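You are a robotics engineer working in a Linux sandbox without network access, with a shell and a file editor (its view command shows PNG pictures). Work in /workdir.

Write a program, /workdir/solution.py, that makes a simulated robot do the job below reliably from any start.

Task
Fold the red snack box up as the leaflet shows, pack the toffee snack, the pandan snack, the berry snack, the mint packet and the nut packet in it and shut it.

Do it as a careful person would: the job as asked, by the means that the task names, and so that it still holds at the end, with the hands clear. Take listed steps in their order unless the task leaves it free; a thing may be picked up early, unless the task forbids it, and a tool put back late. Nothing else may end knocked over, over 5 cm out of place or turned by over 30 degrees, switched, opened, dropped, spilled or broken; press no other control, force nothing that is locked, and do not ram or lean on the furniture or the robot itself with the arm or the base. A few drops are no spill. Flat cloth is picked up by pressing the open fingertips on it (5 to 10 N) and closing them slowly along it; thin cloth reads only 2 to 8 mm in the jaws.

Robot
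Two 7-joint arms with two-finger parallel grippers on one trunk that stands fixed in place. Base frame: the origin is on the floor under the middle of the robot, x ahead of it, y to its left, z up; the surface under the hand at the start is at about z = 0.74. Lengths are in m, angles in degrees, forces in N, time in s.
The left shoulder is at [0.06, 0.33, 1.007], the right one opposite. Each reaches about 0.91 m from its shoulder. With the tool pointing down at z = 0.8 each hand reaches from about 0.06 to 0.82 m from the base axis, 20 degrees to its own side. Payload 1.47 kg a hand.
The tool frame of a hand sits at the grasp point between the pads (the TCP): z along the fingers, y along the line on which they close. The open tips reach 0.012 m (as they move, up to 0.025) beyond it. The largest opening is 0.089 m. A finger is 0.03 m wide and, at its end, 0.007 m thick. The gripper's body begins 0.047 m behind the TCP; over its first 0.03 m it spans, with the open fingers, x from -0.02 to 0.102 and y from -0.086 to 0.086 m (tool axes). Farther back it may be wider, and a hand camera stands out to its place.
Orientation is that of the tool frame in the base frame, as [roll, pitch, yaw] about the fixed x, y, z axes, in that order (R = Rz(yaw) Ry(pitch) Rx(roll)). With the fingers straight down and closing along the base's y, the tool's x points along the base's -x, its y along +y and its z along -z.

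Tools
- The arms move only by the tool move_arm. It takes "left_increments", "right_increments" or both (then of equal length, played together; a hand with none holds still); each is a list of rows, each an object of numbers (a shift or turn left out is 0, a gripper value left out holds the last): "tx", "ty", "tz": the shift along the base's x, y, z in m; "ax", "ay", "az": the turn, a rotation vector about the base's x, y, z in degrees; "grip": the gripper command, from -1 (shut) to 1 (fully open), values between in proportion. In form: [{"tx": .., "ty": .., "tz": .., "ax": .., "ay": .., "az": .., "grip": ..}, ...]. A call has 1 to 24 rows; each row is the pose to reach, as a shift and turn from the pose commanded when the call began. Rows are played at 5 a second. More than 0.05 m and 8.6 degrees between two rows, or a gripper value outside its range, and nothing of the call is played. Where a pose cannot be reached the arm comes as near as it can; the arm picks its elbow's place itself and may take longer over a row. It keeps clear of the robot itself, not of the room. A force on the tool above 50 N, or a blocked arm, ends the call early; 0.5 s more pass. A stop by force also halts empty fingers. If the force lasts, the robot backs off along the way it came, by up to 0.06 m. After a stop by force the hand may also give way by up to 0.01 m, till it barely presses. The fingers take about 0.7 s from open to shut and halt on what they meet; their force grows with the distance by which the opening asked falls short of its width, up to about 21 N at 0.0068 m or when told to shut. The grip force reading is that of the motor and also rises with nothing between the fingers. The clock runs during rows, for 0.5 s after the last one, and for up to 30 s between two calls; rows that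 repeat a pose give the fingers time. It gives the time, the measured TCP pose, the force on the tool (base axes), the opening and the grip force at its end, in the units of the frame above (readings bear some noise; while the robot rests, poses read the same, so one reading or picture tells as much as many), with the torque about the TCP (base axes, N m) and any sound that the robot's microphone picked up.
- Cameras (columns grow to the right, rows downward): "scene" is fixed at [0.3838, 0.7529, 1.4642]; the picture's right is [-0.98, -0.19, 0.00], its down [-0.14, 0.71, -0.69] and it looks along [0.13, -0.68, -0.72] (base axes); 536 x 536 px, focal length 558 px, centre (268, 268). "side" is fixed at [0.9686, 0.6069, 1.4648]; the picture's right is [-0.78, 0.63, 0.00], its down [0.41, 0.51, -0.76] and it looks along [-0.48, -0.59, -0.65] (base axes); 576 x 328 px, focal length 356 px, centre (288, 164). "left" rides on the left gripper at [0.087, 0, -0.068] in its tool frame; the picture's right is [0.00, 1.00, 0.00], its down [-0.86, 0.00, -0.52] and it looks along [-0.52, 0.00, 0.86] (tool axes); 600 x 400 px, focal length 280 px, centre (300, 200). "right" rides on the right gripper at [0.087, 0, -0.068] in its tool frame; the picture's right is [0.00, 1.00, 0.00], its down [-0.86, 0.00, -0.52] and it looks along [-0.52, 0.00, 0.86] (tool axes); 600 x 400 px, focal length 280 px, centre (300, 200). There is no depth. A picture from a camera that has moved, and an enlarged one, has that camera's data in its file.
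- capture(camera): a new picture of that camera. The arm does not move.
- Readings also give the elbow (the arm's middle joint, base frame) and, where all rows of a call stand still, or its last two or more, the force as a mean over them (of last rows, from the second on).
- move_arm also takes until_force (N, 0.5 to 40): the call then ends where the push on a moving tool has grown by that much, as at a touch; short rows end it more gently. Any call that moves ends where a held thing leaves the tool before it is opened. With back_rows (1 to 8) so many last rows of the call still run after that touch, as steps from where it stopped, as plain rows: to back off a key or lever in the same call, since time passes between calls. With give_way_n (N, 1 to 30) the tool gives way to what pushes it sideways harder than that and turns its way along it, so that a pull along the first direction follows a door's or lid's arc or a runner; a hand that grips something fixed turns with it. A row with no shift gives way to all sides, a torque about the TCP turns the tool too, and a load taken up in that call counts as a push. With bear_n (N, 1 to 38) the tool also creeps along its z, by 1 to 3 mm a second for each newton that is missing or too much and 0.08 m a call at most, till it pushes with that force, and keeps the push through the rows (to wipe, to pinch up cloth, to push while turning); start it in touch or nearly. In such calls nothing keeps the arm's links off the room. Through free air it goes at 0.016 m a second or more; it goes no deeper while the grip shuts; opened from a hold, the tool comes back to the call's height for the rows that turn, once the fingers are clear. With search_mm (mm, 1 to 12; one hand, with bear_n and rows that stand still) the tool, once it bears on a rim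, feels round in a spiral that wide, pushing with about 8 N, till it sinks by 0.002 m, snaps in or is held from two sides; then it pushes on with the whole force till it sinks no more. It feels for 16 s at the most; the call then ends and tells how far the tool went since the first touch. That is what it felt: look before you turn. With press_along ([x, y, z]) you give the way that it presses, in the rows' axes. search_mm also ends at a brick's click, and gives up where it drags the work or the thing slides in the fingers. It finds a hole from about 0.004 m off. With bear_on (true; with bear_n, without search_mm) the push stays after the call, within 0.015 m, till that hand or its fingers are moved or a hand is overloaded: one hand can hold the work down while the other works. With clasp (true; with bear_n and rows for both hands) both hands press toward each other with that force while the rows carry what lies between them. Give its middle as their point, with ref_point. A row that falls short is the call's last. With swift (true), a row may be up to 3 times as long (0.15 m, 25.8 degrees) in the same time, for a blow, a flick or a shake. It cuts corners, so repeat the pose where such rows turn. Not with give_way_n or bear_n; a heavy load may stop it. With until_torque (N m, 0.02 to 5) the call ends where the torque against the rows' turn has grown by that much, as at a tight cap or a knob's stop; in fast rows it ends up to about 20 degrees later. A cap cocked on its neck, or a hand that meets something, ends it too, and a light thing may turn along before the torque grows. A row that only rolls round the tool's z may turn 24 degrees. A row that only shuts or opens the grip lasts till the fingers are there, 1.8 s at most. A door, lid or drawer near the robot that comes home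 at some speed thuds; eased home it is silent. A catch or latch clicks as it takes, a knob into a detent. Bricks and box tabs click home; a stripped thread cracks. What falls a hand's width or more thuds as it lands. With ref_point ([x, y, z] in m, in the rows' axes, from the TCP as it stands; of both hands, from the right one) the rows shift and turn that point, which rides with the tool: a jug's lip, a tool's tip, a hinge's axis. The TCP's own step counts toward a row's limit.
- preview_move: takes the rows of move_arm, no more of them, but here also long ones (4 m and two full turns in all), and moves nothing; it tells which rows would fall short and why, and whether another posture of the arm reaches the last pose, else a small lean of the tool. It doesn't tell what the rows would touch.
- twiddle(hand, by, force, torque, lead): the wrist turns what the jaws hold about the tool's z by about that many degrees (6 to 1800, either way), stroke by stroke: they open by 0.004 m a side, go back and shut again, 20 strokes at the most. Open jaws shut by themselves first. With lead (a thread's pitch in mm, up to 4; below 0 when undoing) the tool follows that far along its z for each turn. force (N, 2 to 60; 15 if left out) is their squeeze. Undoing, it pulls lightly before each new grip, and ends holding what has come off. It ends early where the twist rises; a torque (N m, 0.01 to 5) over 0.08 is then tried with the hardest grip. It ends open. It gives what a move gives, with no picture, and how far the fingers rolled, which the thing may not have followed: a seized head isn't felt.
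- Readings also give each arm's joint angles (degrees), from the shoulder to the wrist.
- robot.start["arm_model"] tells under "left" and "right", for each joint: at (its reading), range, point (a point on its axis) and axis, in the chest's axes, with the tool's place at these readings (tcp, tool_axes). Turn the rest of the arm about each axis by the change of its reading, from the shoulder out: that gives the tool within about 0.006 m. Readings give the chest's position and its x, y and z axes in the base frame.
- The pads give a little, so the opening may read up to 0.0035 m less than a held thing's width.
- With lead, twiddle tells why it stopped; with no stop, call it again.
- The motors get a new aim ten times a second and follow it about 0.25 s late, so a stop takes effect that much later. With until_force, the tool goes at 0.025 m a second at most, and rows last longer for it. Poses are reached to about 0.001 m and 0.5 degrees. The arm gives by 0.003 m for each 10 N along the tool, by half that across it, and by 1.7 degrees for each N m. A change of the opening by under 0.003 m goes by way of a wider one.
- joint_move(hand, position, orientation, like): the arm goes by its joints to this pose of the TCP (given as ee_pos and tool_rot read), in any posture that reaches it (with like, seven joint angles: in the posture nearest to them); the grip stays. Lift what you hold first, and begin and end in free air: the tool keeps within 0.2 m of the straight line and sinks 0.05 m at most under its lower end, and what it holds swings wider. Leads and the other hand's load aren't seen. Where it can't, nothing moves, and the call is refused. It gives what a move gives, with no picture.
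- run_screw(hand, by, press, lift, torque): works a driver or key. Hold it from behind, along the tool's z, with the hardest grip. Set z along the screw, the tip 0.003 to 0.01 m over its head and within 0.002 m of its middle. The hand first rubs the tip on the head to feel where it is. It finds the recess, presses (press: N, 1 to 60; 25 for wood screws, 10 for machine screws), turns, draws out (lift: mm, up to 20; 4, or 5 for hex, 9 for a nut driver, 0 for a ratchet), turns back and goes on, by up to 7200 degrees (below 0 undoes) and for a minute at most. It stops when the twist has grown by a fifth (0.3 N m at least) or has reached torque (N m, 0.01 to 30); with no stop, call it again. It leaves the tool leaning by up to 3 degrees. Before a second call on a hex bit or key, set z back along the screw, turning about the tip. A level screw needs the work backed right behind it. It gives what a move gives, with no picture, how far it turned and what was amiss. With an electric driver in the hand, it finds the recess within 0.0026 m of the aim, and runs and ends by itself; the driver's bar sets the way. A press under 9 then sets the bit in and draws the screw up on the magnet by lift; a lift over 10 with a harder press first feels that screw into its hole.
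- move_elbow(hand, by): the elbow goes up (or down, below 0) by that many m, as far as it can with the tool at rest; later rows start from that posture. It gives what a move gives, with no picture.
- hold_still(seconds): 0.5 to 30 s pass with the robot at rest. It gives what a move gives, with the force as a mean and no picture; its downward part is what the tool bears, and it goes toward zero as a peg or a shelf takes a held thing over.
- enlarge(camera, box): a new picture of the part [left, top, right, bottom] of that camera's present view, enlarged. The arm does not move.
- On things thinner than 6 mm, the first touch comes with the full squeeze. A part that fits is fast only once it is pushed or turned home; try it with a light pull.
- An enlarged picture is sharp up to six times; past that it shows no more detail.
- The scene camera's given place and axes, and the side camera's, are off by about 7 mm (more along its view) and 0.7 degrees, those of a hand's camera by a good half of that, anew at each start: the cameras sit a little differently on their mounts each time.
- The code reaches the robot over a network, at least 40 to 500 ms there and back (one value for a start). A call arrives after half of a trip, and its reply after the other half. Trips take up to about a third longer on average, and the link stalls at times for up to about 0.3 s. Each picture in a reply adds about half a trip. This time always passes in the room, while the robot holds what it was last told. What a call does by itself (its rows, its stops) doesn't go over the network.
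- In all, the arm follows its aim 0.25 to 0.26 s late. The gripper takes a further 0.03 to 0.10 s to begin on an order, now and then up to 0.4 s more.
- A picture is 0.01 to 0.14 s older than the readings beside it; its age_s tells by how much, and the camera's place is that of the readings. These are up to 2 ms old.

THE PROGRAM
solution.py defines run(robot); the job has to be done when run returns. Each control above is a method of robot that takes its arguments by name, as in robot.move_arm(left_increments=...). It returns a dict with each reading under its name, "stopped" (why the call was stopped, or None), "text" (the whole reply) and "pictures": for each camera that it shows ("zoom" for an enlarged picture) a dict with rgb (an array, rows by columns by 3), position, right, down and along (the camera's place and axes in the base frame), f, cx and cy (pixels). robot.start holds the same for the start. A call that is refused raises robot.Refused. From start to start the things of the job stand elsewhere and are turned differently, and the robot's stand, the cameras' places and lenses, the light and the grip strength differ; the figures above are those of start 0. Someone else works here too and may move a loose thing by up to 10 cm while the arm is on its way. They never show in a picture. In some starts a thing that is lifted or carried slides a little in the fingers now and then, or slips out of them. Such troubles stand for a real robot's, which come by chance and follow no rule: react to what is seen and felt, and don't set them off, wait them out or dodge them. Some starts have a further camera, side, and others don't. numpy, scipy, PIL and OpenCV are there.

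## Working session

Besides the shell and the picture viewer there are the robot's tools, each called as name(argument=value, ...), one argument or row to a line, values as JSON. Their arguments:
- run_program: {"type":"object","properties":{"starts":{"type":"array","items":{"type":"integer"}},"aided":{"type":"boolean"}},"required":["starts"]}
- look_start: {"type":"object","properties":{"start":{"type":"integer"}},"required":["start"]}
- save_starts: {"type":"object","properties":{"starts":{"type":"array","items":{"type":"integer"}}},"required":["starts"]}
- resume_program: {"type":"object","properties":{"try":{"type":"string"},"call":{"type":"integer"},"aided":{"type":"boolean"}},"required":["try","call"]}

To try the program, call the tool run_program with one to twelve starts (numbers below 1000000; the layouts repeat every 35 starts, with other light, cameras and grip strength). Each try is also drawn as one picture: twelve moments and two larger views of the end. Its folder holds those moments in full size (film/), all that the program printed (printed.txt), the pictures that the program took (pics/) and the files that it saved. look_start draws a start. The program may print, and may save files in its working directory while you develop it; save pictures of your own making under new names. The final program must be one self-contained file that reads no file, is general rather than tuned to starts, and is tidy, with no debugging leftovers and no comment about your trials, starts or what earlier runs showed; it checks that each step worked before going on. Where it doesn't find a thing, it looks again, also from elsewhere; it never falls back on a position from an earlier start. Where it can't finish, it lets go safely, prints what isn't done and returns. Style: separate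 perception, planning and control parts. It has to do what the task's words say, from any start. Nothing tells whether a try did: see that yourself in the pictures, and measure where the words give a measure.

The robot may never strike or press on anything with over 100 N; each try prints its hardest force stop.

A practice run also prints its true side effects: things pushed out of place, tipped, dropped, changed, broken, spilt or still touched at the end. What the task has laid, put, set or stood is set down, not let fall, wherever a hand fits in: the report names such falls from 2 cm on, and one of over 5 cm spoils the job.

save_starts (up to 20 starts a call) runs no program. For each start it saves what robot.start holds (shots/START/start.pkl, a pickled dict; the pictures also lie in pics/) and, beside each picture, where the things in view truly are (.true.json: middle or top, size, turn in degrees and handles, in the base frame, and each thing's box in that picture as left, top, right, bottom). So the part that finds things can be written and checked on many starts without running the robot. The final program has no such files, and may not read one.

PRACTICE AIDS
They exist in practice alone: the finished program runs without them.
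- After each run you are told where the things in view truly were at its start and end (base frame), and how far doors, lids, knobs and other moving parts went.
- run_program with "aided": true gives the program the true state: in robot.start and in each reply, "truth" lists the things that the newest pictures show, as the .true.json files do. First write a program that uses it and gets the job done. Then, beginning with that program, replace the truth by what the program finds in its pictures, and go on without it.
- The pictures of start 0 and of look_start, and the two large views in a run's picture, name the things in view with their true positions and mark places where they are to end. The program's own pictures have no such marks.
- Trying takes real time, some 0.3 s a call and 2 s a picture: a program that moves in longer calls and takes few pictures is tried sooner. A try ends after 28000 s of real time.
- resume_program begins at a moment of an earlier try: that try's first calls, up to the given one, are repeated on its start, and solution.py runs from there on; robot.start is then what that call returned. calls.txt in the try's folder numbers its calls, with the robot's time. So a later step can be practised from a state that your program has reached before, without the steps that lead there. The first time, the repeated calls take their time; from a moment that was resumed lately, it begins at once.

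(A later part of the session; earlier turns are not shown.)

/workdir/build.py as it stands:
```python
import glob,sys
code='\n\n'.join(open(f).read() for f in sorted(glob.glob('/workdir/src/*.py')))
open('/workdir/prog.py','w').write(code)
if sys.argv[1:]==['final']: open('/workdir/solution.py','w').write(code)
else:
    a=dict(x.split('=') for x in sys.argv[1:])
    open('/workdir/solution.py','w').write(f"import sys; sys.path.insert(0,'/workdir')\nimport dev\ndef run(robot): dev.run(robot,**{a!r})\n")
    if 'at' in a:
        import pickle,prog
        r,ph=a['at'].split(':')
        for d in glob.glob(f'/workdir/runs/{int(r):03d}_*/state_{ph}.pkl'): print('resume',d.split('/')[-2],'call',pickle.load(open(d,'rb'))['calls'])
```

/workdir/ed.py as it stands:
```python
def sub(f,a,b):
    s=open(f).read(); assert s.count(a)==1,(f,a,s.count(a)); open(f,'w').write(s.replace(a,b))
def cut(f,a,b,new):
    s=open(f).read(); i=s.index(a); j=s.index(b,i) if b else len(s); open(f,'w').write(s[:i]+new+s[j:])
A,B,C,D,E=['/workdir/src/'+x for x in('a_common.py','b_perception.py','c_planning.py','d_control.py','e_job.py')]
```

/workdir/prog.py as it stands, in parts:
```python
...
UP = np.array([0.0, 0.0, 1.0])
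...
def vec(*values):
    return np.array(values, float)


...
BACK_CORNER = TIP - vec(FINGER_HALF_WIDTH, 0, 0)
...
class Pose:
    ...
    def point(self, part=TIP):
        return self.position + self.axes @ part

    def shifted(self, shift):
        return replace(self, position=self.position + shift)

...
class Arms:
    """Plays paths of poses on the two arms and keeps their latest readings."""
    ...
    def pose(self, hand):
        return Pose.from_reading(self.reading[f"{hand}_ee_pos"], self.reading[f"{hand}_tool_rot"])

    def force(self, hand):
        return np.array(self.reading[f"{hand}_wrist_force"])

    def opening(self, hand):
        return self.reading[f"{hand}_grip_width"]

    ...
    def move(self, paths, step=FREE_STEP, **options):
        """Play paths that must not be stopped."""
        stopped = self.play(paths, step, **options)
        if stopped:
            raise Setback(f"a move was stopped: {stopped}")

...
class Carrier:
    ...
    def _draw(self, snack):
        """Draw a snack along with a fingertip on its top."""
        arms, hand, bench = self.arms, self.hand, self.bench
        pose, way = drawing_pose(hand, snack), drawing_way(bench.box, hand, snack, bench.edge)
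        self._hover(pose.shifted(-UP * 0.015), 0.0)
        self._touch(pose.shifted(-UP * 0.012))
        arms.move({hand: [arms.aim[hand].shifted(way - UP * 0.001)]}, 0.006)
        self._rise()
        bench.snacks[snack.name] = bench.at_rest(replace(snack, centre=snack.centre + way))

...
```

```bash
cd /workdir && cat runs/068_start222/pics/367_right.json | head -c 600; echo; grep -n capture runs/068_start222/calls.txt | awk '{print $1,$2}' | cut -d: -f2 | tail -62 | tr '\n' ';'
```

```text
{"position": [0.8968, -0.338, 0.9271], "right": [-0.5546, -0.785, -0.2759], "down": [-0.8319, 0.5149, 0.2072], "along": [-0.0207, 0.3444, -0.9386], "f": 279.9, "cx": 300.0, "cy": 200.0, "age_s": 0.018}
258 446.6;275 485.3;276 485.4;277 485.5;282 494.3;283 494.4;301 529.8;302 529.9;303 530.0;313 553.3;314 553.4;315 553.5;318 560.5;321 564.2;328 576.0;329 576.1;331 581.5;337 596.8;339 598.7;345 613.3;347 615.0;353 628.5;355 630.2;361 643.5;363 645.1;369 657.5;374 666.4;375 666.5;376 666.6;379 672.8;385 685.2;387 686.8;393 699.1;395 700.7;401 712.7;404 715.1;410 727.2;412 728.6;415 732.4;423 746.0;424 746.1;426 749.9;430 754.4;437 766.0;438 766.1;441 773.4;444 777.1;452 792.0;453 792.1;455 797.5;458 801.2;466 817.2;467 817.3;471 825.9;472 826.0;473 826.1;501 866.1;502 866.3;503 866.4;511 892.9;512 893.0;513 893.1;
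```

resume_program(
  try="068_start222",
  call=331,
  aided=true,
)

```text
start 222: the program ran to its end; ended at 596 s after 11 calls; force stops 1, the hardest at 50 N; side effects: none; picture: runs/070_start222/film.png
truly, at the start (base frame, m): red snack box middle [0.658, -0.124, 0.741], turned 8.0 degrees; toffee snack middle [0.691, -0.422, 0.749], turned -176.0 degrees; red snack box inside top [0.658, -0.122, 0.743], turned 8.0 degrees; pandan snack middle [0.874, -0.281, 0.749], turned 142.0 degrees; berry snack middle [0.582, -0.4, 0.749], turned 60.0 degrees; mint packet middle [0.575, 0.357, 0.749], turned 13.0 degrees; nut packet middle [0.678, 0.355, 0.75], turned -14.0 degrees; red snack box left lid wing middle [0.524, 0.075, 0.741], turned to 0.0 degrees (shut 90.0, open 0.0); red snack box left back ear middle [0.527, -0.033, 0.741], turned to 0.0 degrees (shut 90.0, open 0.0); red snack box lid middle [0.631, 0.086, 0.741], turned to 0.0 degrees (shut 90.0, open 0.0); red snack box lid flap middle [0.618, 0.183, 0.741], turned to 0.0 degrees (shut 90.0, open 0.0); red snack box back wall middle [0.644, -0.016, 0.741], turned to -0.0 degrees (shut 90.0, open 0.0); red snack box left side middle [0.541, -0.139, 0.741], turned to 0.0 degrees (shut 90.0, open 0.0); red snack box left front ear middle [0.556, -0.246, 0.741], turned to -0.0 degrees (shut 90.0, open 0.0); red snack box right lid wing middle [0.737, 0.103, 0.741], turned to 0.0 degrees (shut 90.0, open 0.0); red snack box right back ear middle [0.761, -0.002, 0.741], turned to 0.0 degrees (shut 90.0, open 0.0)
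truly, at the end (base frame, m): red snack box middle [0.578, -0.165, 0.741], turned 1.0 degrees; toffee snack middle [0.614, -0.155, 0.752], turned -90.0 degrees; red snack box inside top [0.578, -0.163, 0.743], turned 1.0 degrees; pandan snack middle [0.741, -0.29, 0.749], turned 143.0 degrees; berry snack middle [0.621, -0.5, 0.749], turned 0.0 degrees; mint packet middle [0.575, 0.357, 0.749], turned 13.0 degrees; nut packet middle [0.678, 0.355, 0.75], turned -14.0 degrees; red snack box right front ear middle [0.641, -0.243, 0.769], turned to 89.6 degrees (shut 90.0, open 0.0); red snack box right side middle [0.67, -0.164, 0.768], turned to 88.8 degrees (shut 90.0, open 0.0); red snack box wall top middle [0.579, -0.244, 0.795], turned to 81.0 degrees (shut 90.0, open 0.0); red snack box front wall middle [0.579, -0.247, 0.768], turned to 89.5 degrees (shut 90.0, open 0.0); red snack box inner wall middle [0.579, -0.24, 0.769], turned to 98.1 degrees (shut 90.0, open 0.0); red snack box left front ear middle [0.516, -0.244, 0.769], turned to 89.6 degrees (shut 90.0, open 0.0); red snack box right back ear middle [0.639, -0.083, 0.769], turned to 84.3 degrees (shut 90.0, open 0.0); red snack box left side middle [0.486, -0.166, 0.768], turned to 88.8 degrees (shut 90.0, open 0.0); red snack box back wall middle [0.576, -0.062, 0.757], turned to 36.5 degrees (shut 90.0, open 0.0)
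truly, parts that move: red snack box left lid wing turns from 90 (shut) to 0 (open) degrees: 0 at the start, 0 to 159.1 on the way, 92 at the end; red snack box left back ear turns from 90 (shut) to 0 (open) degrees: 0 at the start, -25.1 to 146.4 on the way, 84.3 at the end; red snack box lid turns from 90 (shut) to 0 (open) degrees: 0 at the start, -0.1 to 0.1 on the way, 0 at the end; red snack box lid flap turns from 90 (shut) to 0 (open) degrees: 0 at the start, 0 to 131.5 on the way, 75.2 at the end; red snack box back wall turns from 90 (shut) to 0 (open) degrees: -0 at the start, -0.1 to 86.2 on the way, 36.5 at the end; red snack box left side turns from 90 (shut) to 0 (open) degrees: 0 at the start, 0 to 145.4 on the way, 88.8 at the end; red snack box left front ear turns from 90 (shut) to 0 (open) degrees: -0 at the start, -25.2 to 142.3 on the way, 89.6 at the end; red snack box right lid wing turns from 90 (shut) to 0 (open) degrees: 0 at the start, 0 to 164.2 on the way, 95.3 at the end
[{'name': 'pandan snack', 'centre': [0.874, -0.281, 0.749], 'size': [0.1, 0.038, 0.018], 'yaw': 142.0, 'tilt': 0, 'foot_top_z': [0.74, 0.758]}]
way [-0.13522869 -0.0081403   0.        ] 0.7
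hover corner [ 0.8744 -0.2809  0.8038] aim [ 0.874 -0.281  0.803] lean 31.0 30.8 F [ 0.3 -0.5  0. ] None 54.3
touch corner [ 0.8753 -0.2802  0.7581] aim [ 0.8753 -0.2802  0.7581] lean 31.4 31.4 F [-0.6  0.1  1.1] stopped in row 12 (right hand): the force on the tool changed by as much as was asked; the commanded pose now lies on the row's line, as far along as the tool got 53.3
1 corner [ 0.8511 -0.2825  0.7579] aim [ 0.8528 -0.2815  0.7579] lean 31.0 31.4 F [0.2 0.3 2.4] None 66.0
2 corner [ 0.8293 -0.2843  0.758 ] aim [ 0.8303 -0.2829  0.7577] lean 31.0 31.4 F [ 0.5 -0.2  2.8] None 75.6
3 corner [ 0.8081 -0.2854  0.7581] aim [ 0.8077 -0.2842  0.7576] lean 31.2 31.4 F [0.5 0.7 4.6] None 83.5
4 corner [ 0.7854 -0.287   0.7578] aim [ 0.7852 -0.2856  0.7574] lean 31.0 31.4 F [ 0.9 -0.7  3.2] None 90.8
5 corner [ 0.7639 -0.288   0.7582] aim [ 0.7626 -0.2869  0.7572] lean 31.1 31.4 F [ 1.6 -0.3  4. ] None 97.3
6 corner [ 0.7408 -0.2894  0.7578] aim [ 0.7401 -0.2883  0.7571] lean 31.1 31.4 F [1.2 0.4 4.9] None 103.8
[{'name': 'pandan snack', 'centre': [0.741, -0.29, 0.749], 'size': [0.1, 0.038, 0.018], 'yaw': 143.0, 'tilt': 0, 'foot_top_z': [0.74, 0.758]}]
```

```bash
cd /workdir && sed -n 331,347p runs/068_start222/calls.txt; cat > solution.py <<'E'
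import sys; sys.path.insert(0,'/workdir')
from prog import *
def run(robot):
    arms=Arms(robot); hand='right'
    p=arms.pose(hand)
    print('corner',np.round(p.point(BACK_CORNER),4),'lean',np.round(np.linalg.norm(p.lean),1),'F',arms.force(hand),arms.reading['stopped'],arms.opening(hand))
    r=robot.capture(camera='right')
    print([x for x in r['truth'] if 'pandan' in x['name']])
E
```

```text
331 581.5 s capture
332 583.9 s move_arm
333 587.0 s move_arm
334 592.3 s move_arm
335 593.8 s move_arm
336 596.7 s move_arm
337 596.8 s capture
338 598.6 s move_arm
339 598.7 s capture
340 601.2 s move_arm
341 604.3 s move_arm
342 609.0 s move_arm
343 610.5 s move_arm
344 613.3 s move_arm
345 613.3 s capture
346 615.0 s move_arm
347 615.0 s capture
```

resume_program(
  try="068_start222",
  call=333,
  aided=true,
)

```text
start 222: the program ran to its end; ended at 587 s after 1 calls; force stops 0; side effects: gift pandan is still touched; picture: runs/071_start222/film.png
truly, at the start (base frame, m): red snack box middle [0.658, -0.124, 0.741], turned 8.0 degrees; toffee snack middle [0.691, -0.422, 0.749], turned -176.0 degrees; red snack box inside top [0.658, -0.122, 0.743], turned 8.0 degrees; pandan snack middle [0.874, -0.281, 0.749], turned 142.0 degrees; berry snack middle [0.582, -0.4, 0.749], turned 60.0 degrees; mint packet middle [0.575, 0.357, 0.749], turned 13.0 degrees; nut packet middle [0.678, 0.355, 0.75], turned -14.0 degrees; red snack box left lid wing middle [0.524, 0.075, 0.741], turned to 0.0 degrees (shut 90.0, open 0.0); red snack box left back ear middle [0.527, -0.033, 0.741], turned to 0.0 degrees (shut 90.0, open 0.0); red snack box lid middle [0.631, 0.086, 0.741], turned to 0.0 degrees (shut 90.0, open 0.0); red snack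 box lid flap middle [0.618, 0.183, 0.741], turned to 0.0 degrees (shut 90.0, open 0.0); red snack box back wall middle [0.644, -0.016, 0.741], turned to -0.0 degrees (shut 90.0, open 0.0); red snack box left side middle [0.541, -0.139, 0.741], turned to 0.0 degrees (shut 90.0, open 0.0); red snack box left front ear middle [0.556, -0.246, 0.741], turned to -0.0 degrees (shut 90.0, open 0.0); red snack box right lid wing middle [0.737, 0.103, 0.741], turned to 0.0 degrees (shut 90.0, open 0.0); red snack box right back ear middle [0.761, -0.002, 0.741], turned to 0.0 degrees (shut 90.0, open 0.0)
truly, at the end (base frame, m): red snack box middle [0.578, -0.165, 0.741], turned 1.0 degrees; toffee snack middle [0.614, -0.155, 0.752], turned -90.0 degrees; red snack box inside top [0.578, -0.163, 0.743], turned 1.0 degrees; pandan snack middle [0.875, -0.28, 0.749], turned 142.0 degrees; berry snack middle [0.621, -0.5, 0.749], turned 0.0 degrees; mint packet middle [0.575, 0.357, 0.749], turned 13.0 degrees; nut packet middle [0.678, 0.355, 0.75], turned -14.0 degrees; leaflet middle [1.065, -0.137, 0.873], turned -88.0 degrees; red snack box right side middle [0.67, -0.164, 0.768], turned to 88.8 degrees (shut 90.0, open 0.0); red snack box wall top middle [0.579, -0.244, 0.795], turned to 81.0 degrees (shut 90.0, open 0.0); red snack box front wall middle [0.579, -0.247, 0.768], turned to 89.5 degrees (shut 90.0, open 0.0); red snack box inner wall middle [0.579, -0.24, 0.769], turned to 98.1 degrees (shut 90.0, open 0.0); red snack box right back ear middle [0.639, -0.083, 0.769], turned to 84.3 degrees (shut 90.0, open 0.0); red snack box right lid wing middle [0.66, 0.012, 0.837], turned to 95.3 degrees (shut 90.0, open 0.0); red snack box back wall middle [0.576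, -0.062, 0.757], turned to 36.5 degrees (shut 90.0, open 0.0); red snack box lid flap middle [0.574, 0.074, 0.885], turned to 75.2 degrees (shut 90.0, open 0.0)
truly, parts that move: red snack box left lid wing turns from 90 (shut) to 0 (open) degrees: 0 at the start, 0 to 0 on the way, 0 at the end; red snack box left back ear turns from 90 (shut) to 0 (open) degrees: 0 at the start, 0 to 0 on the way, 0 at the end; red snack box lid turns from 90 (shut) to 0 (open) degrees: 0 at the start, 0 to 0 on the way, 0 at the end; red snack box lid flap turns from 90 (shut) to 0 (open) degrees: 0 at the start, 0 to 75.2 on the way, 75.2 at the end; red snack box back wall turns from 90 (shut) to 0 (open) degrees: -0 at the start, -0 to 36.5 on the way, 36.5 at the end; red snack box left side turns from 90 (shut) to 0 (open) degrees: 0 at the start, 0 to 88.8 on the way, 88.8 at the end; red snack box left front ear turns from 90 (shut) to 0 (open) degrees: -0 at the start, -0 to -0 on the way, -0 at the end; red snack box right lid wing turns from 90 (shut) to 0 (open) degrees: 0 at the start, 0 to 95.3 on the way, 95.3 at the end
corner [ 0.8735 -0.2808  0.7581] lean 31.0 F [-0.8  0.   0.4] stopped in row 12 (right hand): the force on the tool changed by as much as was asked; the commanded pose now lies on the row's line, as far along as the tool got 0.0002
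[{'name': 'pandan snack', 'centre': [0.875, -0.28, 0.749], 'size': [0.1, 0.038, 0.018], 'yaw': 142.0, 'tilt': 0, 'foot_top_z': [0.74, 0.758]}]
```

```bash
cd /workdir && python - <<'E'
from ed import *
sub(E,"""        arms.move({hand: [arms.aim[hand].shifted(way - UP * 0.001)]}, 0.006)
""","""        pressed = arms.aim[hand].shifted(-UP * 0.0025)
        arms.move({hand: [pressed, pressed.shifted(way)]}, 0.006)
""")
E
python build.py final; cat > solution.py <<'E'
import sys; sys.path.insert(0,'/workdir')
from prog import *
def run(robot):
    arms=Arms(robot); hand='right'
    way=vec(-0.135,-0.008,0)
    pressed = arms.aim[hand].shifted(-UP * 0.0025)
    arms.move({hand: [pressed, pressed.shifted(way)]}, 0.006)
    p=arms.pose(hand)
    print('corner',np.round(p.point(BACK_CORNER),4),'F',arms.force(hand),arms.reading['stopped'])
    r=robot.capture(camera='right')
    print([x for x in r['truth'] if 'pandan' in x['name']])
    arms.move({hand:[arms.aim[hand].shifted(UP*0.06)]})
E
```

```text
(no output)
```

resume_program(
  try="068_start222",
  call=333,
  aided=true,
)

```text
start 222: the program ran to its end; ended at 594 s after 3 calls; force stops 0; side effects: none; picture: runs/072_start222/film.png
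truly, at the start (base frame, m): red snack box middle [0.658, -0.124, 0.741], turned 8.0 degrees; toffee snack middle [0.691, -0.422, 0.749], turned -176.0 degrees; red snack box inside top [0.658, -0.122, 0.743], turned 8.0 degrees; pandan snack middle [0.874, -0.281, 0.749], turned 142.0 degrees; berry snack middle [0.582, -0.4, 0.749], turned 60.0 degrees; mint packet middle [0.575, 0.357, 0.749], turned 13.0 degrees; nut packet middle [0.678, 0.355, 0.75], turned -14.0 degrees; red snack box left lid wing middle [0.524, 0.075, 0.741], turned to 0.0 degrees (shut 90.0, open 0.0); red snack box left back ear middle [0.527, -0.033, 0.741], turned to 0.0 degrees (shut 90.0, open 0.0); red snack box lid middle [0.631, 0.086, 0.741], turned to 0.0 degrees (shut 90.0, open 0.0); red snack box lid flap middle [0.618, 0.183, 0.741], turned to 0.0 degrees (shut 90.0, open 0.0); red snack box back wall middle [0.644, -0.016, 0.741], turned to -0.0 degrees (shut 90.0, open 0.0); red snack box left side middle [0.541, -0.139, 0.741], turned to 0.0 degrees (shut 90.0, open 0.0); red snack box left front ear middle [0.556, -0.246, 0.741], turned to -0.0 degrees (shut 90.0, open 0.0); red snack box right lid wing middle [0.737, 0.103, 0.741], turned to 0.0 degrees (shut 90.0, open 0.0); red snack box right back ear middle [0.761, -0.002, 0.741], turned to 0.0 degrees (shut 90.0, open 0.0)
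truly, at the end (base frame, m): red snack box middle [0.578, -0.165, 0.741], turned 1.0 degrees; toffee snack middle [0.614, -0.155, 0.752], turned -90.0 degrees; red snack box inside top [0.578, -0.163, 0.743], turned 1.0 degrees; pandan snack middle [0.763, -0.288, 0.749], turned 142.0 degrees; berry snack middle [0.621, -0.5, 0.749], turned 0.0 degrees; mint packet middle [0.575, 0.357, 0.749], turned 13.0 degrees; nut packet middle [0.678, 0.355, 0.75], turned -14.0 degrees; red snack box right side middle [0.67, -0.164, 0.768], turned to 88.8 degrees (shut 90.0, open 0.0); red snack box wall top middle [0.579, -0.244, 0.795], turned to 81.0 degrees (shut 90.0, open 0.0); red snack box front wall middle [0.579, -0.247, 0.768], turned to 89.5 degrees (shut 90.0, open 0.0); red snack box inner wall middle [0.579, -0.24, 0.769], turned to 98.1 degrees (shut 90.0, open 0.0); red snack box right back ear middle [0.639, -0.083, 0.769], turned to 84.3 degrees (shut 90.0, open 0.0); red snack box left side middle [0.486, -0.166, 0.768], turned to 88.8 degrees (shut 90.0, open 0.0); red snack box back wall middle [0.576, -0.062, 0.757], turned to 36.5 degrees (shut 90.0, open 0.0); red snack box right lid wing middle [0.66, 0.012, 0.837], turned to 95.3 degrees (shut 90.0, open 0.0); red snack box left back ear middle [0.514, -0.085, 0.769], turned to 84.3 degrees (shut 90.0, open 0.0)
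truly, parts that move: red snack box left lid wing turns from 90 (shut) to 0 (open) degrees: 0 at the start, 0 to 0 on the way, 0 at the end; red snack box left back ear turns from 90 (shut) to 0 (open) degrees: 0 at the start, 0 to 84.3 on the way, 84.3 at the end; red snack box lid turns from 90 (shut) to 0 (open) degrees: 0 at the start, 0 to 0 on the way, 0 at the end; red snack box lid flap turns from 90 (shut) to 0 (open) degrees: 0 at the start, 0 to 75.2 on the way, 75.2 at the end; red snack box back wall turns from 90 (shut) to 0 (open) degrees: -0 at the start, -0 to 36.5 on the way, 36.5 at the end; red snack box left side turns from 90 (shut) to 0 (open) degrees: 0 at the start, 0 to 88.8 on the way, 88.8 at the end; red snack box left front ear turns from 90 (shut) to 0 (open) degrees: -0 at the start, -0 to -0 on the way, -0 at the end; red snack box right lid wing turns from 90 (shut) to 0 (open) degrees: 0 at the start, 0 to 95.3 on the way, 95.3 at the end
corner [ 0.7379 -0.2893  0.7579] F [ 0.3 -0.1  5.2] None
[{'name': 'pandan snack', 'centre': [0.765, -0.287, 0.749], 'size': [0.1, 0.038, 0.018], 'yaw': 142.0, 'tilt': 0, 'foot_top_z': [0.74, 0.758]}]
```

```bash
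cd /workdir && sed -i 's/-UP \* 0.0025/-UP * 0.0035/; s/way)\]}, 0.006)/way)]}, 0.004)/' solution.py && grep -n "pressed" solution.py
```

```text
6:    pressed = arms.aim[hand].shifted(-UP * 0.0035)
7:    arms.move({hand: [pressed, pressed.shifted(way)]}, 0.004)
```

resume_program(
  try="068_start222",
  call=333,
  aided=true,
)

```text
start 222: the program ran to its end; ended at 596 s after 4 calls; force stops 0; side effects: none; picture: runs/073_start222/film.png
truly, at the start (base frame, m): red snack box middle [0.658, -0.124, 0.741], turned 8.0 degrees; toffee snack middle [0.691, -0.422, 0.749], turned -176.0 degrees; red snack box inside top [0.658, -0.122, 0.743], turned 8.0 degrees; pandan snack middle [0.874, -0.281, 0.749], turned 142.0 degrees; berry snack middle [0.582, -0.4, 0.749], turned 60.0 degrees; mint packet middle [0.575, 0.357, 0.749], turned 13.0 degrees; nut packet middle [0.678, 0.355, 0.75], turned -14.0 degrees; red snack box left lid wing middle [0.524, 0.075, 0.741], turned to 0.0 degrees (shut 90.0, open 0.0); red snack box left back ear middle [0.527, -0.033, 0.741], turned to 0.0 degrees (shut 90.0, open 0.0); red snack box lid middle [0.631, 0.086, 0.741], turned to 0.0 degrees (shut 90.0, open 0.0); red snack box lid flap middle [0.618, 0.183, 0.741], turned to 0.0 degrees (shut 90.0, open 0.0); red snack box back wall middle [0.644, -0.016, 0.741], turned to -0.0 degrees (shut 90.0, open 0.0); red snack box left side middle [0.541, -0.139, 0.741], turned to 0.0 degrees (shut 90.0, open 0.0); red snack box left front ear middle [0.556, -0.246, 0.741], turned to -0.0 degrees (shut 90.0, open 0.0); red snack box right lid wing middle [0.737, 0.103, 0.741], turned to 0.0 degrees (shut 90.0, open 0.0); red snack box right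 back ear middle [0.761, -0.002, 0.741], turned to 0.0 degrees (shut 90.0, open 0.0)
truly, at the end (base frame, m): red snack box middle [0.578, -0.165, 0.741], turned 1.0 degrees; toffee snack middle [0.614, -0.155, 0.752], turned -90.0 degrees; red snack box inside top [0.578, -0.163, 0.743], turned 1.0 degrees; pandan snack middle [0.746, -0.288, 0.749], turned 141.0 degrees; berry snack middle [0.621, -0.5, 0.749], turned 0.0 degrees; mint packet middle [0.575, 0.357, 0.749], turned 13.0 degrees; nut packet middle [0.678, 0.355, 0.75], turned -14.0 degrees; red snack box right side middle [0.67, -0.164, 0.768], turned to 88.8 degrees (shut 90.0, open 0.0); red snack box wall top middle [0.579, -0.244, 0.795], turned to 81.0 degrees (shut 90.0, open 0.0); red snack box front wall middle [0.579, -0.247, 0.768], turned to 89.5 degrees (shut 90.0, open 0.0); red snack box inner wall middle [0.579, -0.24, 0.769], turned to 98.1 degrees (shut 90.0, open 0.0); red snack box right back ear middle [0.639, -0.083, 0.769], turned to 84.3 degrees (shut 90.0, open 0.0); red snack box left side middle [0.486, -0.166, 0.768], turned to 88.8 degrees (shut 90.0, open 0.0); red snack box back wall middle [0.576, -0.062, 0.757], turned to 36.5 degrees (shut 90.0, open 0.0); red snack box right lid wing middle [0.66, 0.012, 0.837], turned to 95.3 degrees (shut 90.0, open 0.0); red snack box left back ear middle [0.514, -0.085, 0.769], turned to 84.3 degrees (shut 90.0, open 0.0)
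truly, parts that move: red snack box left lid wing turns from 90 (shut) to 0 (open) degrees: 0 at the start, 0 to 0 on the way, 0 at the end; red snack box left back ear turns from 90 (shut) to 0 (open) degrees: 0 at the start, 0 to 84.3 on the way, 84.3 at the end; red snack box lid turns from 90 (shut) to 0 (open) degrees: 0 at the start, 0 to 0 on the way, 0 at the end; red snack box lid flap turns from 90 (shut) to 0 (open) degrees: 0 at the start, 0 to 75.2 on the way, 75.2 at the end; red snack box back wall turns from 90 (shut) to 0 (open) degrees: -0 at the start, -0 to 36.5 on the way, 36.5 at the end; red snack box left side turns from 90 (shut) to 0 (open) degrees: 0 at the start, 0 to 88.8 on the way, 88.8 at the end; red snack box left front ear turns from 90 (shut) to 0 (open) degrees: -0 at the start, -0 to -0 on the way, -0 at the end; red snack box right lid wing turns from 90 (shut) to 0 (open) degrees: 0 at the start, 0 to 95.3 on the way, 95.3 at the end
corner [ 0.7401 -0.2893  0.7581] F [-0.7 -0.3  6.5] None
[{'name': 'pandan snack', 'centre': [0.747, -0.288, 0.749], 'size': [0.1, 0.038, 0.018], 'yaw': 141.0, 'tilt': 0, 'foot_top_z': [0.74, 0.758]}]
```

```bash
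cd /workdir && python - <<'E'
from ed import *
sub(E,"""        pressed = arms.aim[hand].shifted(-UP * 0.0025)
        arms.move({hand: [pressed, pressed.shifted(way)]}, 0.006)
""","""        pressed = arms.aim[hand].shifted(-UP * 0.0035)
        arms.move({hand: [pressed, pressed.shifted(way)]}, 0.004)
""")
E
python build.py final; diff old/solution_068.py solution.py; cp solution.py old/solution_074.py
```

```text
1617c1617,1618
<         arms.move({hand: [arms.aim[hand].shifted(way - UP * 0.001)]}, 0.006)
---
>         pressed = arms.aim[hand].shifted(-UP * 0.0035)
>         arms.move({hand: [pressed, pressed.shifted(way)]}, 0.004)
```

run_program(
  starts=[351,352,353,355,356,358,359,360,361,362,363,365],
)

```text
start 351: the program ran to its end; ended at 744 s after 410 calls; force stops 0; side effects: none; picture: runs/074_start351/film.png
truly, at the start (base frame, m): red snack box middle [0.465, 0.045, 0.741], turned -4.0 degrees; toffee snack middle [0.53, -0.344, 0.749], turned 90.0 degrees; red snack box inside top [0.465, 0.046, 0.743], turned -4.0 degrees; pandan snack middle [0.411, -0.317, 0.749], turned 142.0 degrees; berry snack middle [0.642, -0.246, 0.749], turned -45.0 degrees; mint packet middle [0.37, 0.378, 0.749], turned -159.0 degrees; nut packet middle [0.486, 0.535, 0.75], turned -150.0 degrees; red snack box back wall middle [0.473, 0.152, 0.741], turned to -0.0 degrees (shut 90.0, open 0.0); red snack box right front ear middle [0.575, -0.071, 0.741], turned to -0.0 degrees (shut 90.0, open 0.0); red snack box left back ear middle [0.355, 0.16, 0.741], turned to 0.0 degrees (shut 90.0, open 0.0); red snack box lid middle [0.481, 0.255, 0.741], turned to 0.0 degrees (shut 90.0, open 0.0); red snack box left lid wing middle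 [0.374, 0.266, 0.741], turned to 0.0 degrees (shut 90.0, open 0.0); red snack box inner wall middle [0.453, -0.123, 0.741], turned to -0.0 degrees (shut 90.0, open 0.0); red snack box wall top middle [0.455, -0.093, 0.741], turned to -0.0 degrees (shut 90.0, open 0.0); red snack box left side middle [0.348, 0.053, 0.741], turned to 0.0 degrees (shut 90.0, open 0.0); red snack box right back ear middle [0.591, 0.143, 0.741], turned to 0.0 degrees (shut 90.0, open 0.0)
truly, at the end (base frame, m): red snack box middle [0.419, -0.013, 0.741], turned -2.0 degrees; toffee snack middle [0.454, -0.004, 0.752], turned -93.0 degrees; red snack box inside top [0.419, -0.011, 0.743], turned -2.0 degrees; pandan snack middle [0.386, -0.002, 0.752], turned -92.0 degrees; berry snack middle [0.455, -0.006, 0.77], turned 88.0 degrees; mint packet middle [0.385, -0.029, 0.77], turned 88.0 degrees; nut packet middle [0.388, 0.02, 0.771], turned 88.0 degrees; red snack box wall top middle [0.416, -0.091, 0.795], turned to 80.2 degrees (shut 90.0, open 0.0); red snack box lid middle [0.42, -0.006, 0.793], turned to 93.7 degrees (shut 90.0, open 0.0); red snack box inner wall middle [0.416, -0.088, 0.77], turned to 98.9 degrees (shut 90.0, open 0.0); red snack box lid flap middle [0.416, -0.083, 0.768], turned to 86.1 degrees (shut 90.0, open 0.0); red snack box front wall middle [0.416, -0.095, 0.768], turned to 89.6 degrees (shut 90.0, open 0.0); red snack box left front ear middle [0.354, -0.089, 0.768], turned to 89.6 degrees (shut 90.0, open 0.0); red snack box right front ear middle [0.478, -0.094, 0.768], turned to 89.6 degrees (shut 90.0, open 0.0); red snack box left lid wing middle [0.334, -0.005, 0.772], turned to 93.1 degrees (shut 90.0, open 0.0); red snack box right lid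 wing middle [0.504, -0.012, 0.772], turned to 95.7 degrees (shut 90.0, open 0.0)
truly, parts that move: red snack box back wall turns from 90 (shut) to 0 (open) degrees: -0 at the start, -0.1 to 90.5 on the way, 87.7 at the end; red snack box right front ear turns from 90 (shut) to 0 (open) degrees: -0 at the start, -40.1 to 138 on the way, 89.6 at the end; red snack box left back ear turns from 90 (shut) to 0 (open) degrees: 0 at the start, -28.4 to 147.6 on the way, 84.4 at the end; red snack box lid turns from 90 (shut) to 0 (open) degrees: 0 at the start, -0.2 to 93.7 on the way, 93.7 at the end; red snack box left lid wing turns from 90 (shut) to 0 (open) degrees: 0 at the start, 0 to 160 on the way, 93.1 at the end; red snack box inner wall turns from 90 (shut) to 0 (open) degrees: -0 at the start, -0 to 122.7 on the way, 98.9 at the end; red snack box wall top turns from 90 (shut) to 0 (open) degrees: -0 at the start, -0 to 82 on the way, 80.2 at the end; red snack box left side turns from 90 (shut) to 0 (open) degrees: 0 at the start, 0 to 147.1 on the way, 89.6 at the end
Done: find the things.
Done: bring the blank to the table's edge.
Done: fold the near side up.
Done: fold the far side up.
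Done: fold the front ears in.
Done: fold the back ears in.
Done: fold and lock the front wall.
Done: fold the back wall up.
Done: fold the lid's near wing in.
Done: fold the lid's far wing in.
Done: fold the lid's flap in.
Done: stand the tray on its base.
Done: pack the toffee snack.
Done: pack the pandan snack.
Done: pack the berry snack.
Done: pack the mint packet.
Done: pack the nut packet.
Done: shut the lid.
Done: leave the box wholly on the table.

start 352: the program ran to its end; ended at 784 s after 459 calls; force stops 1, the hardest at 50 N; side effects: none; picture: runs/074_start352/film.png
truly, at the start (base frame, m): red snack box middle [0.625, 0.04, 0.741], turned 9.0 degrees; toffee snack middle [0.509, -0.27, 0.749], turned -83.0 degrees; red snack box inside top [0.625, 0.042, 0.743], turned 9.0 degrees; pandan snack middle [0.57, -0.26, 0.749], turned -90.0 degrees; berry snack middle [0.659, -0.216, 0.749], turned 22.0 degrees; mint packet middle [0.547, 0.504, 0.749], turned -171.0 degrees; nut packet middle [0.762, 0.515, 0.75], turned 53.0 degrees; red snack box left back ear middle [0.492, 0.128, 0.741], turned to 0.0 degrees (shut 90.0, open 0.0); red snack box left lid wing middle [0.485, 0.235, 0.741], turned to 0.0 degrees (shut 90.0, open 0.0); red snack box left front ear middle [0.526, -0.085, 0.741], turned to -0.0 degrees (shut 90.0, open 0.0); red snack box left side middle [0.508, 0.021, 0.741], turned to 0.0 degrees (shut 90.0, open 0.0); red snack box lid middle [0.592, 0.249, 0.741], turned to 0.0 degrees (shut 90.0, open 0.0); red snack box back wall middle [0.608, 0.147, 0.741], turned to -0.0 degrees (shut 90.0, open 0.0); red snack box lid flap middle [0.576, 0.346, 0.741], turned to 0.0 degrees (shut 90.0,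 open 0.0); red snack box inner wall middle [0.652, -0.125, 0.741], turned to -0.0 degrees (shut 90.0, open 0.0); red snack box wall top middle [0.647, -0.096, 0.741], turned to -0.0 degrees (shut 90.0, open 0.0)
truly, at the end (base frame, m): red snack box middle [0.533, -0.024, 0.741], turned 0.0 degrees; toffee snack middle [0.567, -0.015, 0.752], turned 91.0 degrees; red snack box inside top [0.533, -0.023, 0.743], turned 0.0 degrees; pandan snack middle [0.497, -0.016, 0.752], turned -89.0 degrees; berry snack middle [0.568, -0.014, 0.77], turned 91.0 degrees; mint packet middle [0.499, -0.04, 0.77], turned 91.0 degrees; nut packet middle [0.498, 0.007, 0.771], turned -89.0 degrees; red snack box wall top middle [0.534, -0.103, 0.795], turned to 76.8 degrees (shut 90.0, open 0.0); red snack box lid middle [0.533, -0.017, 0.795], turned to 92.1 degrees (shut 90.0, open 0.0); red snack box left front ear middle [0.471, -0.103, 0.768], turned to 89.6 degrees (shut 90.0, open 0.0); red snack box lid flap middle [0.534, -0.095, 0.773], turned to 87.7 degrees (shut 90.0, open 0.0); red snack box inner wall middle [0.534, -0.099, 0.77], turned to 102.3 degrees (shut 90.0, open 0.0); red snack box front wall middle [0.534, -0.106, 0.768], turned to 89.6 degrees (shut 90.0, open 0.0); red snack box left lid wing middle [0.447, -0.021, 0.774], turned to 91.2 degrees (shut 90.0, open 0.0); red snack box left side middle [0.441, -0.025, 0.768], turned to 89.6 degrees (shut 90.0, open 0.0); red snack box right front ear middle [0.596, -0.102, 0.768], turned to 89.6 degrees (shut 90.0, open 0.0)
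truly, parts that move: red snack box left back ear turns from 90 (shut) to 0 (open) degrees: 0 at the start, -27.9 to 146.7 on the way, 89.5 at the end; red snack box left lid wing turns from 90 (shut) to 0 (open) degrees: 0 at the start, 0 to 157.7 on the way, 91.2 at the end; red snack box left front ear turns from 90 (shut) to 0 (open) degrees: -0 at the start, -27.9 to 140.8 on the way, 89.6 at the end; red snack box left side turns from 90 (shut) to 0 (open) degrees: 0 at the start, 0 to 146.7 on the way, 89.6 at the end; red snack box lid turns from 90 (shut) to 0 (open) degrees: 0 at the start, -0.1 to 92.6 on the way, 92.1 at the end; red snack box back wall turns from 90 (shut) to 0 (open) degrees: -0 at the start, -0.1 to 90.5 on the way, 87.6 at the end; red snack box lid flap turns from 90 (shut) to 0 (open) degrees: 0 at the start, 0 to 128.2 on the way, 87.7 at the end; red snack box inner wall turns from 90 (shut) to 0 (open) degrees: -0 at the start, -0 to 123.4 on the way, 102.3 at the end
Done: find the things.
Done: bring the blank to the table's edge.
Done: fold the near side up.
Done: fold the far side up.
Done: fold the front ears in.
Done: fold the back ears in.
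Done: fold and lock the front wall.
Done: fold the back wall up.
Done: fold the lid's near wing in.
Done: fold the lid's far wing in.
Done: fold the lid's flap in.
Done: stand the tray on its base.
Done: pack the toffee snack.
Done: pack the pandan snack.
Done: pack the berry snack.
Done: pack the mint packet.
Done: pack the nut packet.
Done: shut the lid.
Done: leave the box wholly on the table.

start 353: the program ran to its end; ended at 847 s after 418 calls; force stops 1, the hardest at 50 N; side effects: none; picture: runs/074_start353/film.png
truly, at the start (base frame, m): red snack box middle [0.57, -0.011, 0.741], turned 8.0 degrees; toffee snack middle [0.435, -0.213, 0.749], turned -6.0 degrees; red snack box inside top [0.57, -0.009, 0.743], turned 8.0 degrees; pandan snack middle [0.514, -0.358, 0.749], turned -91.0 degrees; berry snack middle [0.667, -0.256, 0.749], turned 157.0 degrees; mint packet middle [0.499, 0.465, 0.749], turned 154.0 degrees; nut packet middle [0.58, 0.44, 0.75], turned 95.0 degrees; red snack box left lid wing middle [0.432, 0.186, 0.741], turned to 0.0 degrees (shut 90.0, open 0.0); red snack box left back ear middle [0.438, 0.078, 0.741], turned to 0.0 degrees (shut 90.0, open 0.0); red snack box lid middle [0.539, 0.198, 0.741], turned to 0.0 degrees (shut 90.0, open 0.0); red snack box back wall middle [0.554, 0.096, 0.741], turned to -0.0 degrees (shut 90.0, open 0.0); red snack box lid flap middle [0.525, 0.296, 0.741], turned to 0.0 degrees (shut 90.0, open 0.0); red snack box left front ear middle [0.469, -0.134, 0.741], turned to -0.0 degrees (shut 90.0, open 0.0); red snack box left side middle [0.453, -0.028, 0.741], turned to 0.0 degrees (shut 90.0, open 0.0); red snack box right lid wing middle [0.645, 0.217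, 0.741], turned to 0.0 degrees (shut 90.0, open 0.0); red snack box front wall middle [0.586, -0.118, 0.741], turned to -0.0 degrees (shut 90.0, open 0.0)
truly, at the end (base frame, m): red snack box middle [0.48, -0.03, 0.741], turned 1.0 degrees; toffee snack middle [0.516, -0.019, 0.752], turned 91.0 degrees; red snack box inside top [0.48, -0.028, 0.743], turned 1.0 degrees; pandan snack middle [0.448, -0.024, 0.752], turned -89.0 degrees; berry snack middle [0.515, -0.018, 0.77], turned -88.0 degrees; mint packet middle [0.448, -0.046, 0.77], turned 91.0 degrees; nut packet middle [0.448, 0.003, 0.771], turned -89.0 degrees; red snack box wall top middle [0.482, -0.108, 0.795], turned to 80.2 degrees (shut 90.0, open 0.0); red snack box lid middle [0.48, -0.023, 0.791], turned to 94.7 degrees (shut 90.0, open 0.0); red snack box inner wall middle [0.481, -0.105, 0.77], turned to 98.9 degrees (shut 90.0, open 0.0); red snack box front wall middle [0.482, -0.112, 0.768], turned to 89.6 degrees (shut 90.0, open 0.0); red snack box lid flap middle [0.481, -0.1, 0.766], turned to 85.1 degrees (shut 90.0, open 0.0); red snack box right front ear middle [0.544, -0.107, 0.768], turned to 89.6 degrees (shut 90.0, open 0.0); red snack box left front ear middle [0.419, -0.11, 0.768], turned to 89.6 degrees (shut 90.0, open 0.0); red snack box right lid wing middle [0.565, -0.024, 0.771], turned to 95.9 degrees (shut 90.0, open 0.0); red snack box left lid wing middle [0.394, -0.027, 0.771], turned to 92.4 degrees (shut 90.0, open 0.0)
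truly, parts that move: red snack box left lid wing turns from 90 (shut) to 0 (open) degrees: 0 at the start, 0 to 158.8 on the way, 92.4 at the end; red snack box left back ear turns from 90 (shut) to 0 (open) degrees: 0 at the start, -34.2 to 145.5 on the way, 84.4 at the end; red snack box lid turns from 90 (shut) to 0 (open) degrees: 0 at the start, -0.2 to 94.7 on the way, 94.7 at the end; red snack box back wall turns from 90 (shut) to 0 (open) degrees: -0 at the start, -0.1 to 89.8 on the way, 87.8 at the end; red snack box lid flap turns from 90 (shut) to 0 (open) degrees: 0 at the start, 0 to 127.1 on the way, 85.1 at the end; red snack box left front ear turns from 90 (shut) to 0 (open) degrees: -0 at the start, -34.3 to 139.8 on the way, 89.6 at the end; red snack box left side turns from 90 (shut) to 0 (open) degrees: 0 at the start, 0 to 148.4 on the way, 89.7 at the end; red snack box right lid wing turns from 90 (shut) to 0 (open) degrees: 0 at the start, 0 to 164.6 on the way, 95.9 at the end
Done: find the things.
Done: bring the blank to the table's edge.
Done: fold the near side up.
Done: fold the far side up.
Done: fold the front ears in.
Done: fold the back ears in.
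Done: fold and lock the front wall.
Done: fold the back wall up.
Done: fold the lid's near wing in.
Done: fold the lid's far wing in.
Done: fold the lid's flap in.
Done: stand the tray on its base.
Done: pack the toffee snack.
Done: pack the pandan snack.
Done: pack the berry snack.
Done: pack the mint packet.
Done: pack the nut packet.
Done: shut the lid.
Done: leave the box wholly on the table.

start 355: the program ran to its end; ended at 807 s after 458 calls; force stops 1, the hardest at 50 N; side effects: none; picture: runs/074_start355/film.png
truly, at the start (base frame, m): red snack box middle [0.452, 0.141, 0.741], turned 16.0 degrees; toffee snack middle [0.383, -0.189, 0.749], turned 60.0 degrees; red snack box inside top [0.452, 0.142, 0.743], turned 16.0 degrees; pandan snack middle [0.586, -0.304, 0.749], turned 88.0 degrees; berry snack middle [0.54, -0.103, 0.749], turned 85.0 degrees; mint packet middle [0.603, 0.423, 0.749], turned -1.0 degrees; nut packet middle [0.472, 0.638, 0.75], turned 142.0 degrees; red snack box right lid wing middle [0.498, 0.376, 0.741], turned to 0.0 degrees (shut 90.0, open 0.0); red snack box lid middle [0.395, 0.344, 0.741], turned to -0.0 degrees (shut 90.0, open 0.0); red snack box lid flap middle [0.369, 0.439, 0.741], turned to 0.0 degrees (shut 90.0, open 0.0); red snack box right back ear middle [0.537, 0.276, 0.741], turned to 0.0 degrees (shut 90.0, open 0.0); red snack box back wall middle [0.423, 0.245, 0.741], turned to -0.0 degrees (shut 90.0, open 0.0); red snack box left lid wing middle [0.291, 0.319, 0.741], turned to 0.0 degrees (shut 90.0, open 0.0); red snack box left back ear middle [0.31, 0.213, 0.741], turned to 0.0 degrees (shut 90.0, open 0.0); red snack box right side middle [0.566, 0.172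, 0.741], turned to -0.0 degrees (shut 90.0, open 0.0); red snack box left front ear middle [0.367, 0.005, 0.741], turned to -0.0 degrees (shut 90.0, open 0.0)
truly, at the end (base frame, m): red snack box middle [0.425, -0.024, 0.741], turned -1.0 degrees; toffee snack middle [0.459, -0.014, 0.752], turned 89.0 degrees; red snack box inside top [0.425, -0.022, 0.743], turned -1.0 degrees; pandan snack middle [0.39, -0.014, 0.752], turned 89.0 degrees; berry snack middle [0.459, -0.014, 0.77], turned 89.0 degrees; mint packet middle [0.389, -0.04, 0.77], turned -91.0 degrees; nut packet middle [0.392, 0.013, 0.771], turned 90.0 degrees; red snack box wall top middle [0.424, -0.102, 0.795], turned to 81.1 degrees (shut 90.0, open 0.0); red snack box lid middle [0.425, -0.017, 0.794], turned to 92.5 degrees (shut 90.0, open 0.0); red snack box lid flap middle [0.424, -0.094, 0.772], turned to 87.3 degrees (shut 90.0, open 0.0); red snack box inner wall middle [0.424, -0.098, 0.769], turned to 98.0 degrees (shut 90.0, open 0.0); red snack box front wall middle [0.424, -0.106, 0.768], turned to 89.5 degrees (shut 90.0, open 0.0); red snack box left front ear middle [0.361, -0.101, 0.768], turned to 89.6 degrees (shut 90.0, open 0.0); red snack box right front ear middle [0.486, -0.103, 0.768], turned to 89.6 degrees (shut 90.0, open 0.0); red snack box left lid wing middle [0.339, -0.019, 0.774], turned to 92.9 degrees (shut 90.0, open 0.0); red snack box right lid wing middle [0.51, -0.021, 0.774], turned to 95.5 degrees (shut 90.0, open 0.0)
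truly, parts that move: red snack box right lid wing turns from 90 (shut) to 0 (open) degrees: 0 at the start, 0 to 164.1 on the way, 95.5 at the end; red snack box lid turns from 90 (shut) to 0 (open) degrees: -0 at the start, -0.2 to 92.5 on the way, 92.5 at the end; red snack box lid flap turns from 90 (shut) to 0 (open) degrees: 0 at the start, 0 to 126.5 on the way, 87.3 at the end; red snack box right back ear turns from 90 (shut) to 0 (open) degrees: 0 at the start, -27.9 to 146.3 on the way, 84.5 at the end; red snack box back wall turns from 90 (shut) to 0 (open) degrees: -0 at the start, -0.1 to 90.5 on the way, 87.6 at the end; red snack box left lid wing turns from 90 (shut) to 0 (open) degrees: 0 at the start, 0 to 159.7 on the way, 92.9 at the end; red snack box left back ear turns from 90 (shut) to 0 (open) degrees: 0 at the start, -40.1 to 150.3 on the way, 84.5 at the end; red snack box right side turns from 90 (shut) to 0 (open) degrees: -0 at the start, -0 to 146.9 on the way, 88.8 at the end
Done: find the things.
Setback: a move was stopped: stopped in row 1 (right hand): the held thing left the tool; the commanded pose is now the measured one.
Done: bring the blank to the table's edge.
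Done: fold the near side up.
Done: fold the far side up.
Done: fold the front ears in.
Done: fold the back ears in.
Done: fold and lock the front wall.
Done: fold the back wall up.
Done: fold the lid's near wing in.
Done: fold the lid's far wing in.
Done: fold the lid's flap in.
Done: stand the tray on its base.
Done: pack the toffee snack.
Done: pack the pandan snack.
Done: pack the berry snack.
Done: pack the mint packet.
Done: pack the nut packet.
Done: shut the lid.
Done: leave the box wholly on the table.

start 356: the program ran to its end; ended at 837 s after 400 calls; force stops 0; side effects: none; picture: runs/074_start356/film.png
truly, at the start (base frame, m): red snack box middle [0.475, -0.057, 0.741], turned 14.0 degrees; toffee snack middle [0.458, -0.338, 0.749], turned -69.0 degrees; red snack box inside top [0.475, -0.055, 0.743], turned 14.0 degrees; pandan snack middle [0.631, -0.32, 0.749], turned -80.0 degrees; berry snack middle [0.493, -0.47, 0.749], turned 82.0 degrees; mint packet middle [0.569, 0.313, 0.749], turned 96.0 degrees; nut packet middle [0.376, 0.323, 0.75], turned 110.0 degrees; red snack box lid middle [0.424, 0.148, 0.741], turned to 0.0 degrees (shut 90.0, open 0.0); red snack box back wall middle [0.449, 0.048, 0.741], turned to -0.0 degrees (shut 90.0, open 0.0); red snack box right lid wing middle [0.527, 0.177, 0.741], turned to 0.0 degrees (shut 90.0, open 0.0); red snack box lid flap middle [0.4, 0.243, 0.741], turned to 0.0 degrees (shut 90.0, open 0.0); red snack box left lid wing middle [0.319, 0.125, 0.741], turned to 0.0 degrees (shut 90.0, open 0.0); red snack box right back ear middle [0.564, 0.076, 0.741], turned to 0.0 degrees (shut 90.0, open 0.0); red snack box left front ear middle [0.387, -0.19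, 0.741], turned to -0.0 degrees (shut 90.0, open 0.0); red snack box left back ear middle [0.335, 0.019, 0.741], turned to 0.0 degrees (shut 90.0, open 0.0); red snack box inner wall middle [0.516, -0.219, 0.741], turned to -0.0 degrees (shut 90.0, open 0.0)
truly, at the end (base frame, m): red snack box middle [0.429, -0.119, 0.741], turned 2.0 degrees; toffee snack middle [0.463, -0.107, 0.752], turned 92.0 degrees; red snack box inside top [0.429, -0.117, 0.743], turned 2.0 degrees; pandan snack middle [0.396, -0.112, 0.752], turned 93.0 degrees; berry snack middle [0.463, -0.109, 0.77], turned -87.0 degrees; mint packet middle [0.397, -0.135, 0.77], turned 93.0 degrees; nut packet middle [0.396, -0.088, 0.771], turned 92.0 degrees; red snack box wall top middle [0.432, -0.197, 0.795], turned to 81.1 degrees (shut 90.0, open 0.0); red snack box lid middle [0.429, -0.112, 0.793], turned to 93.6 degrees (shut 90.0, open 0.0); red snack box inner wall middle [0.432, -0.194, 0.769], turned to 98.0 degrees (shut 90.0, open 0.0); red snack box lid flap middle [0.432, -0.189, 0.769], turned to 86.3 degrees (shut 90.0, open 0.0); red snack box front wall middle [0.432, -0.201, 0.768], turned to 89.5 degrees (shut 90.0, open 0.0); red snack box left front ear middle [0.37, -0.2, 0.768], turned to 89.6 degrees (shut 90.0, open 0.0); red snack box right front ear middle [0.494, -0.195, 0.768], turned to 89.6 degrees (shut 90.0, open 0.0); red snack box left lid wing middle [0.343, -0.118, 0.772], turned to 93.4 degrees (shut 90.0, open 0.0); red snack box right lid wing middle [0.514, -0.112, 0.772], turned to 95.6 degrees (shut 90.0, open 0.0)
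truly, parts that move: red snack box lid turns from 90 (shut) to 0 (open) degrees: 0 at the start, -0.2 to 93.6 on the way, 93.6 at the end; red snack box back wall turns from 90 (shut) to 0 (open) degrees: -0 at the start, -0.1 to 88.9 on the way, 87.7 at the end; red snack box right lid wing turns from 90 (shut) to 0 (open) degrees: 0 at the start, 0 to 164.3 on the way, 95.6 at the end; red snack box lid flap turns from 90 (shut) to 0 (open) degrees: 0 at the start, 0 to 126 on the way, 86.3 at the end; red snack box left lid wing turns from 90 (shut) to 0 (open) degrees: 0 at the start, 0 to 160.1 on the way, 93.4 at the end; red snack box right back ear turns from 90 (shut) to 0 (open) degrees: 0 at the start, -35.9 to 145.2 on the way, 84.5 at the end; red snack box left front ear turns from 90 (shut) to 0 (open) degrees: -0 at the start, -27.3 to 141.5 on the way, 89.6 at the end; red snack box left back ear turns from 90 (shut) to 0 (open) degrees: 0 at the start, -27.3 to 146.6 on the way, 84.5 at the end
Done: find the things.
Done: bring the blank to the table's edge.
Done: fold the near side up.
Done: fold the far side up.
Done: fold the front ears in.
Done: fold the back ears in.
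Done: fold and lock the front wall.
Done: fold the back wall up.
Done: fold the lid's near wing in.
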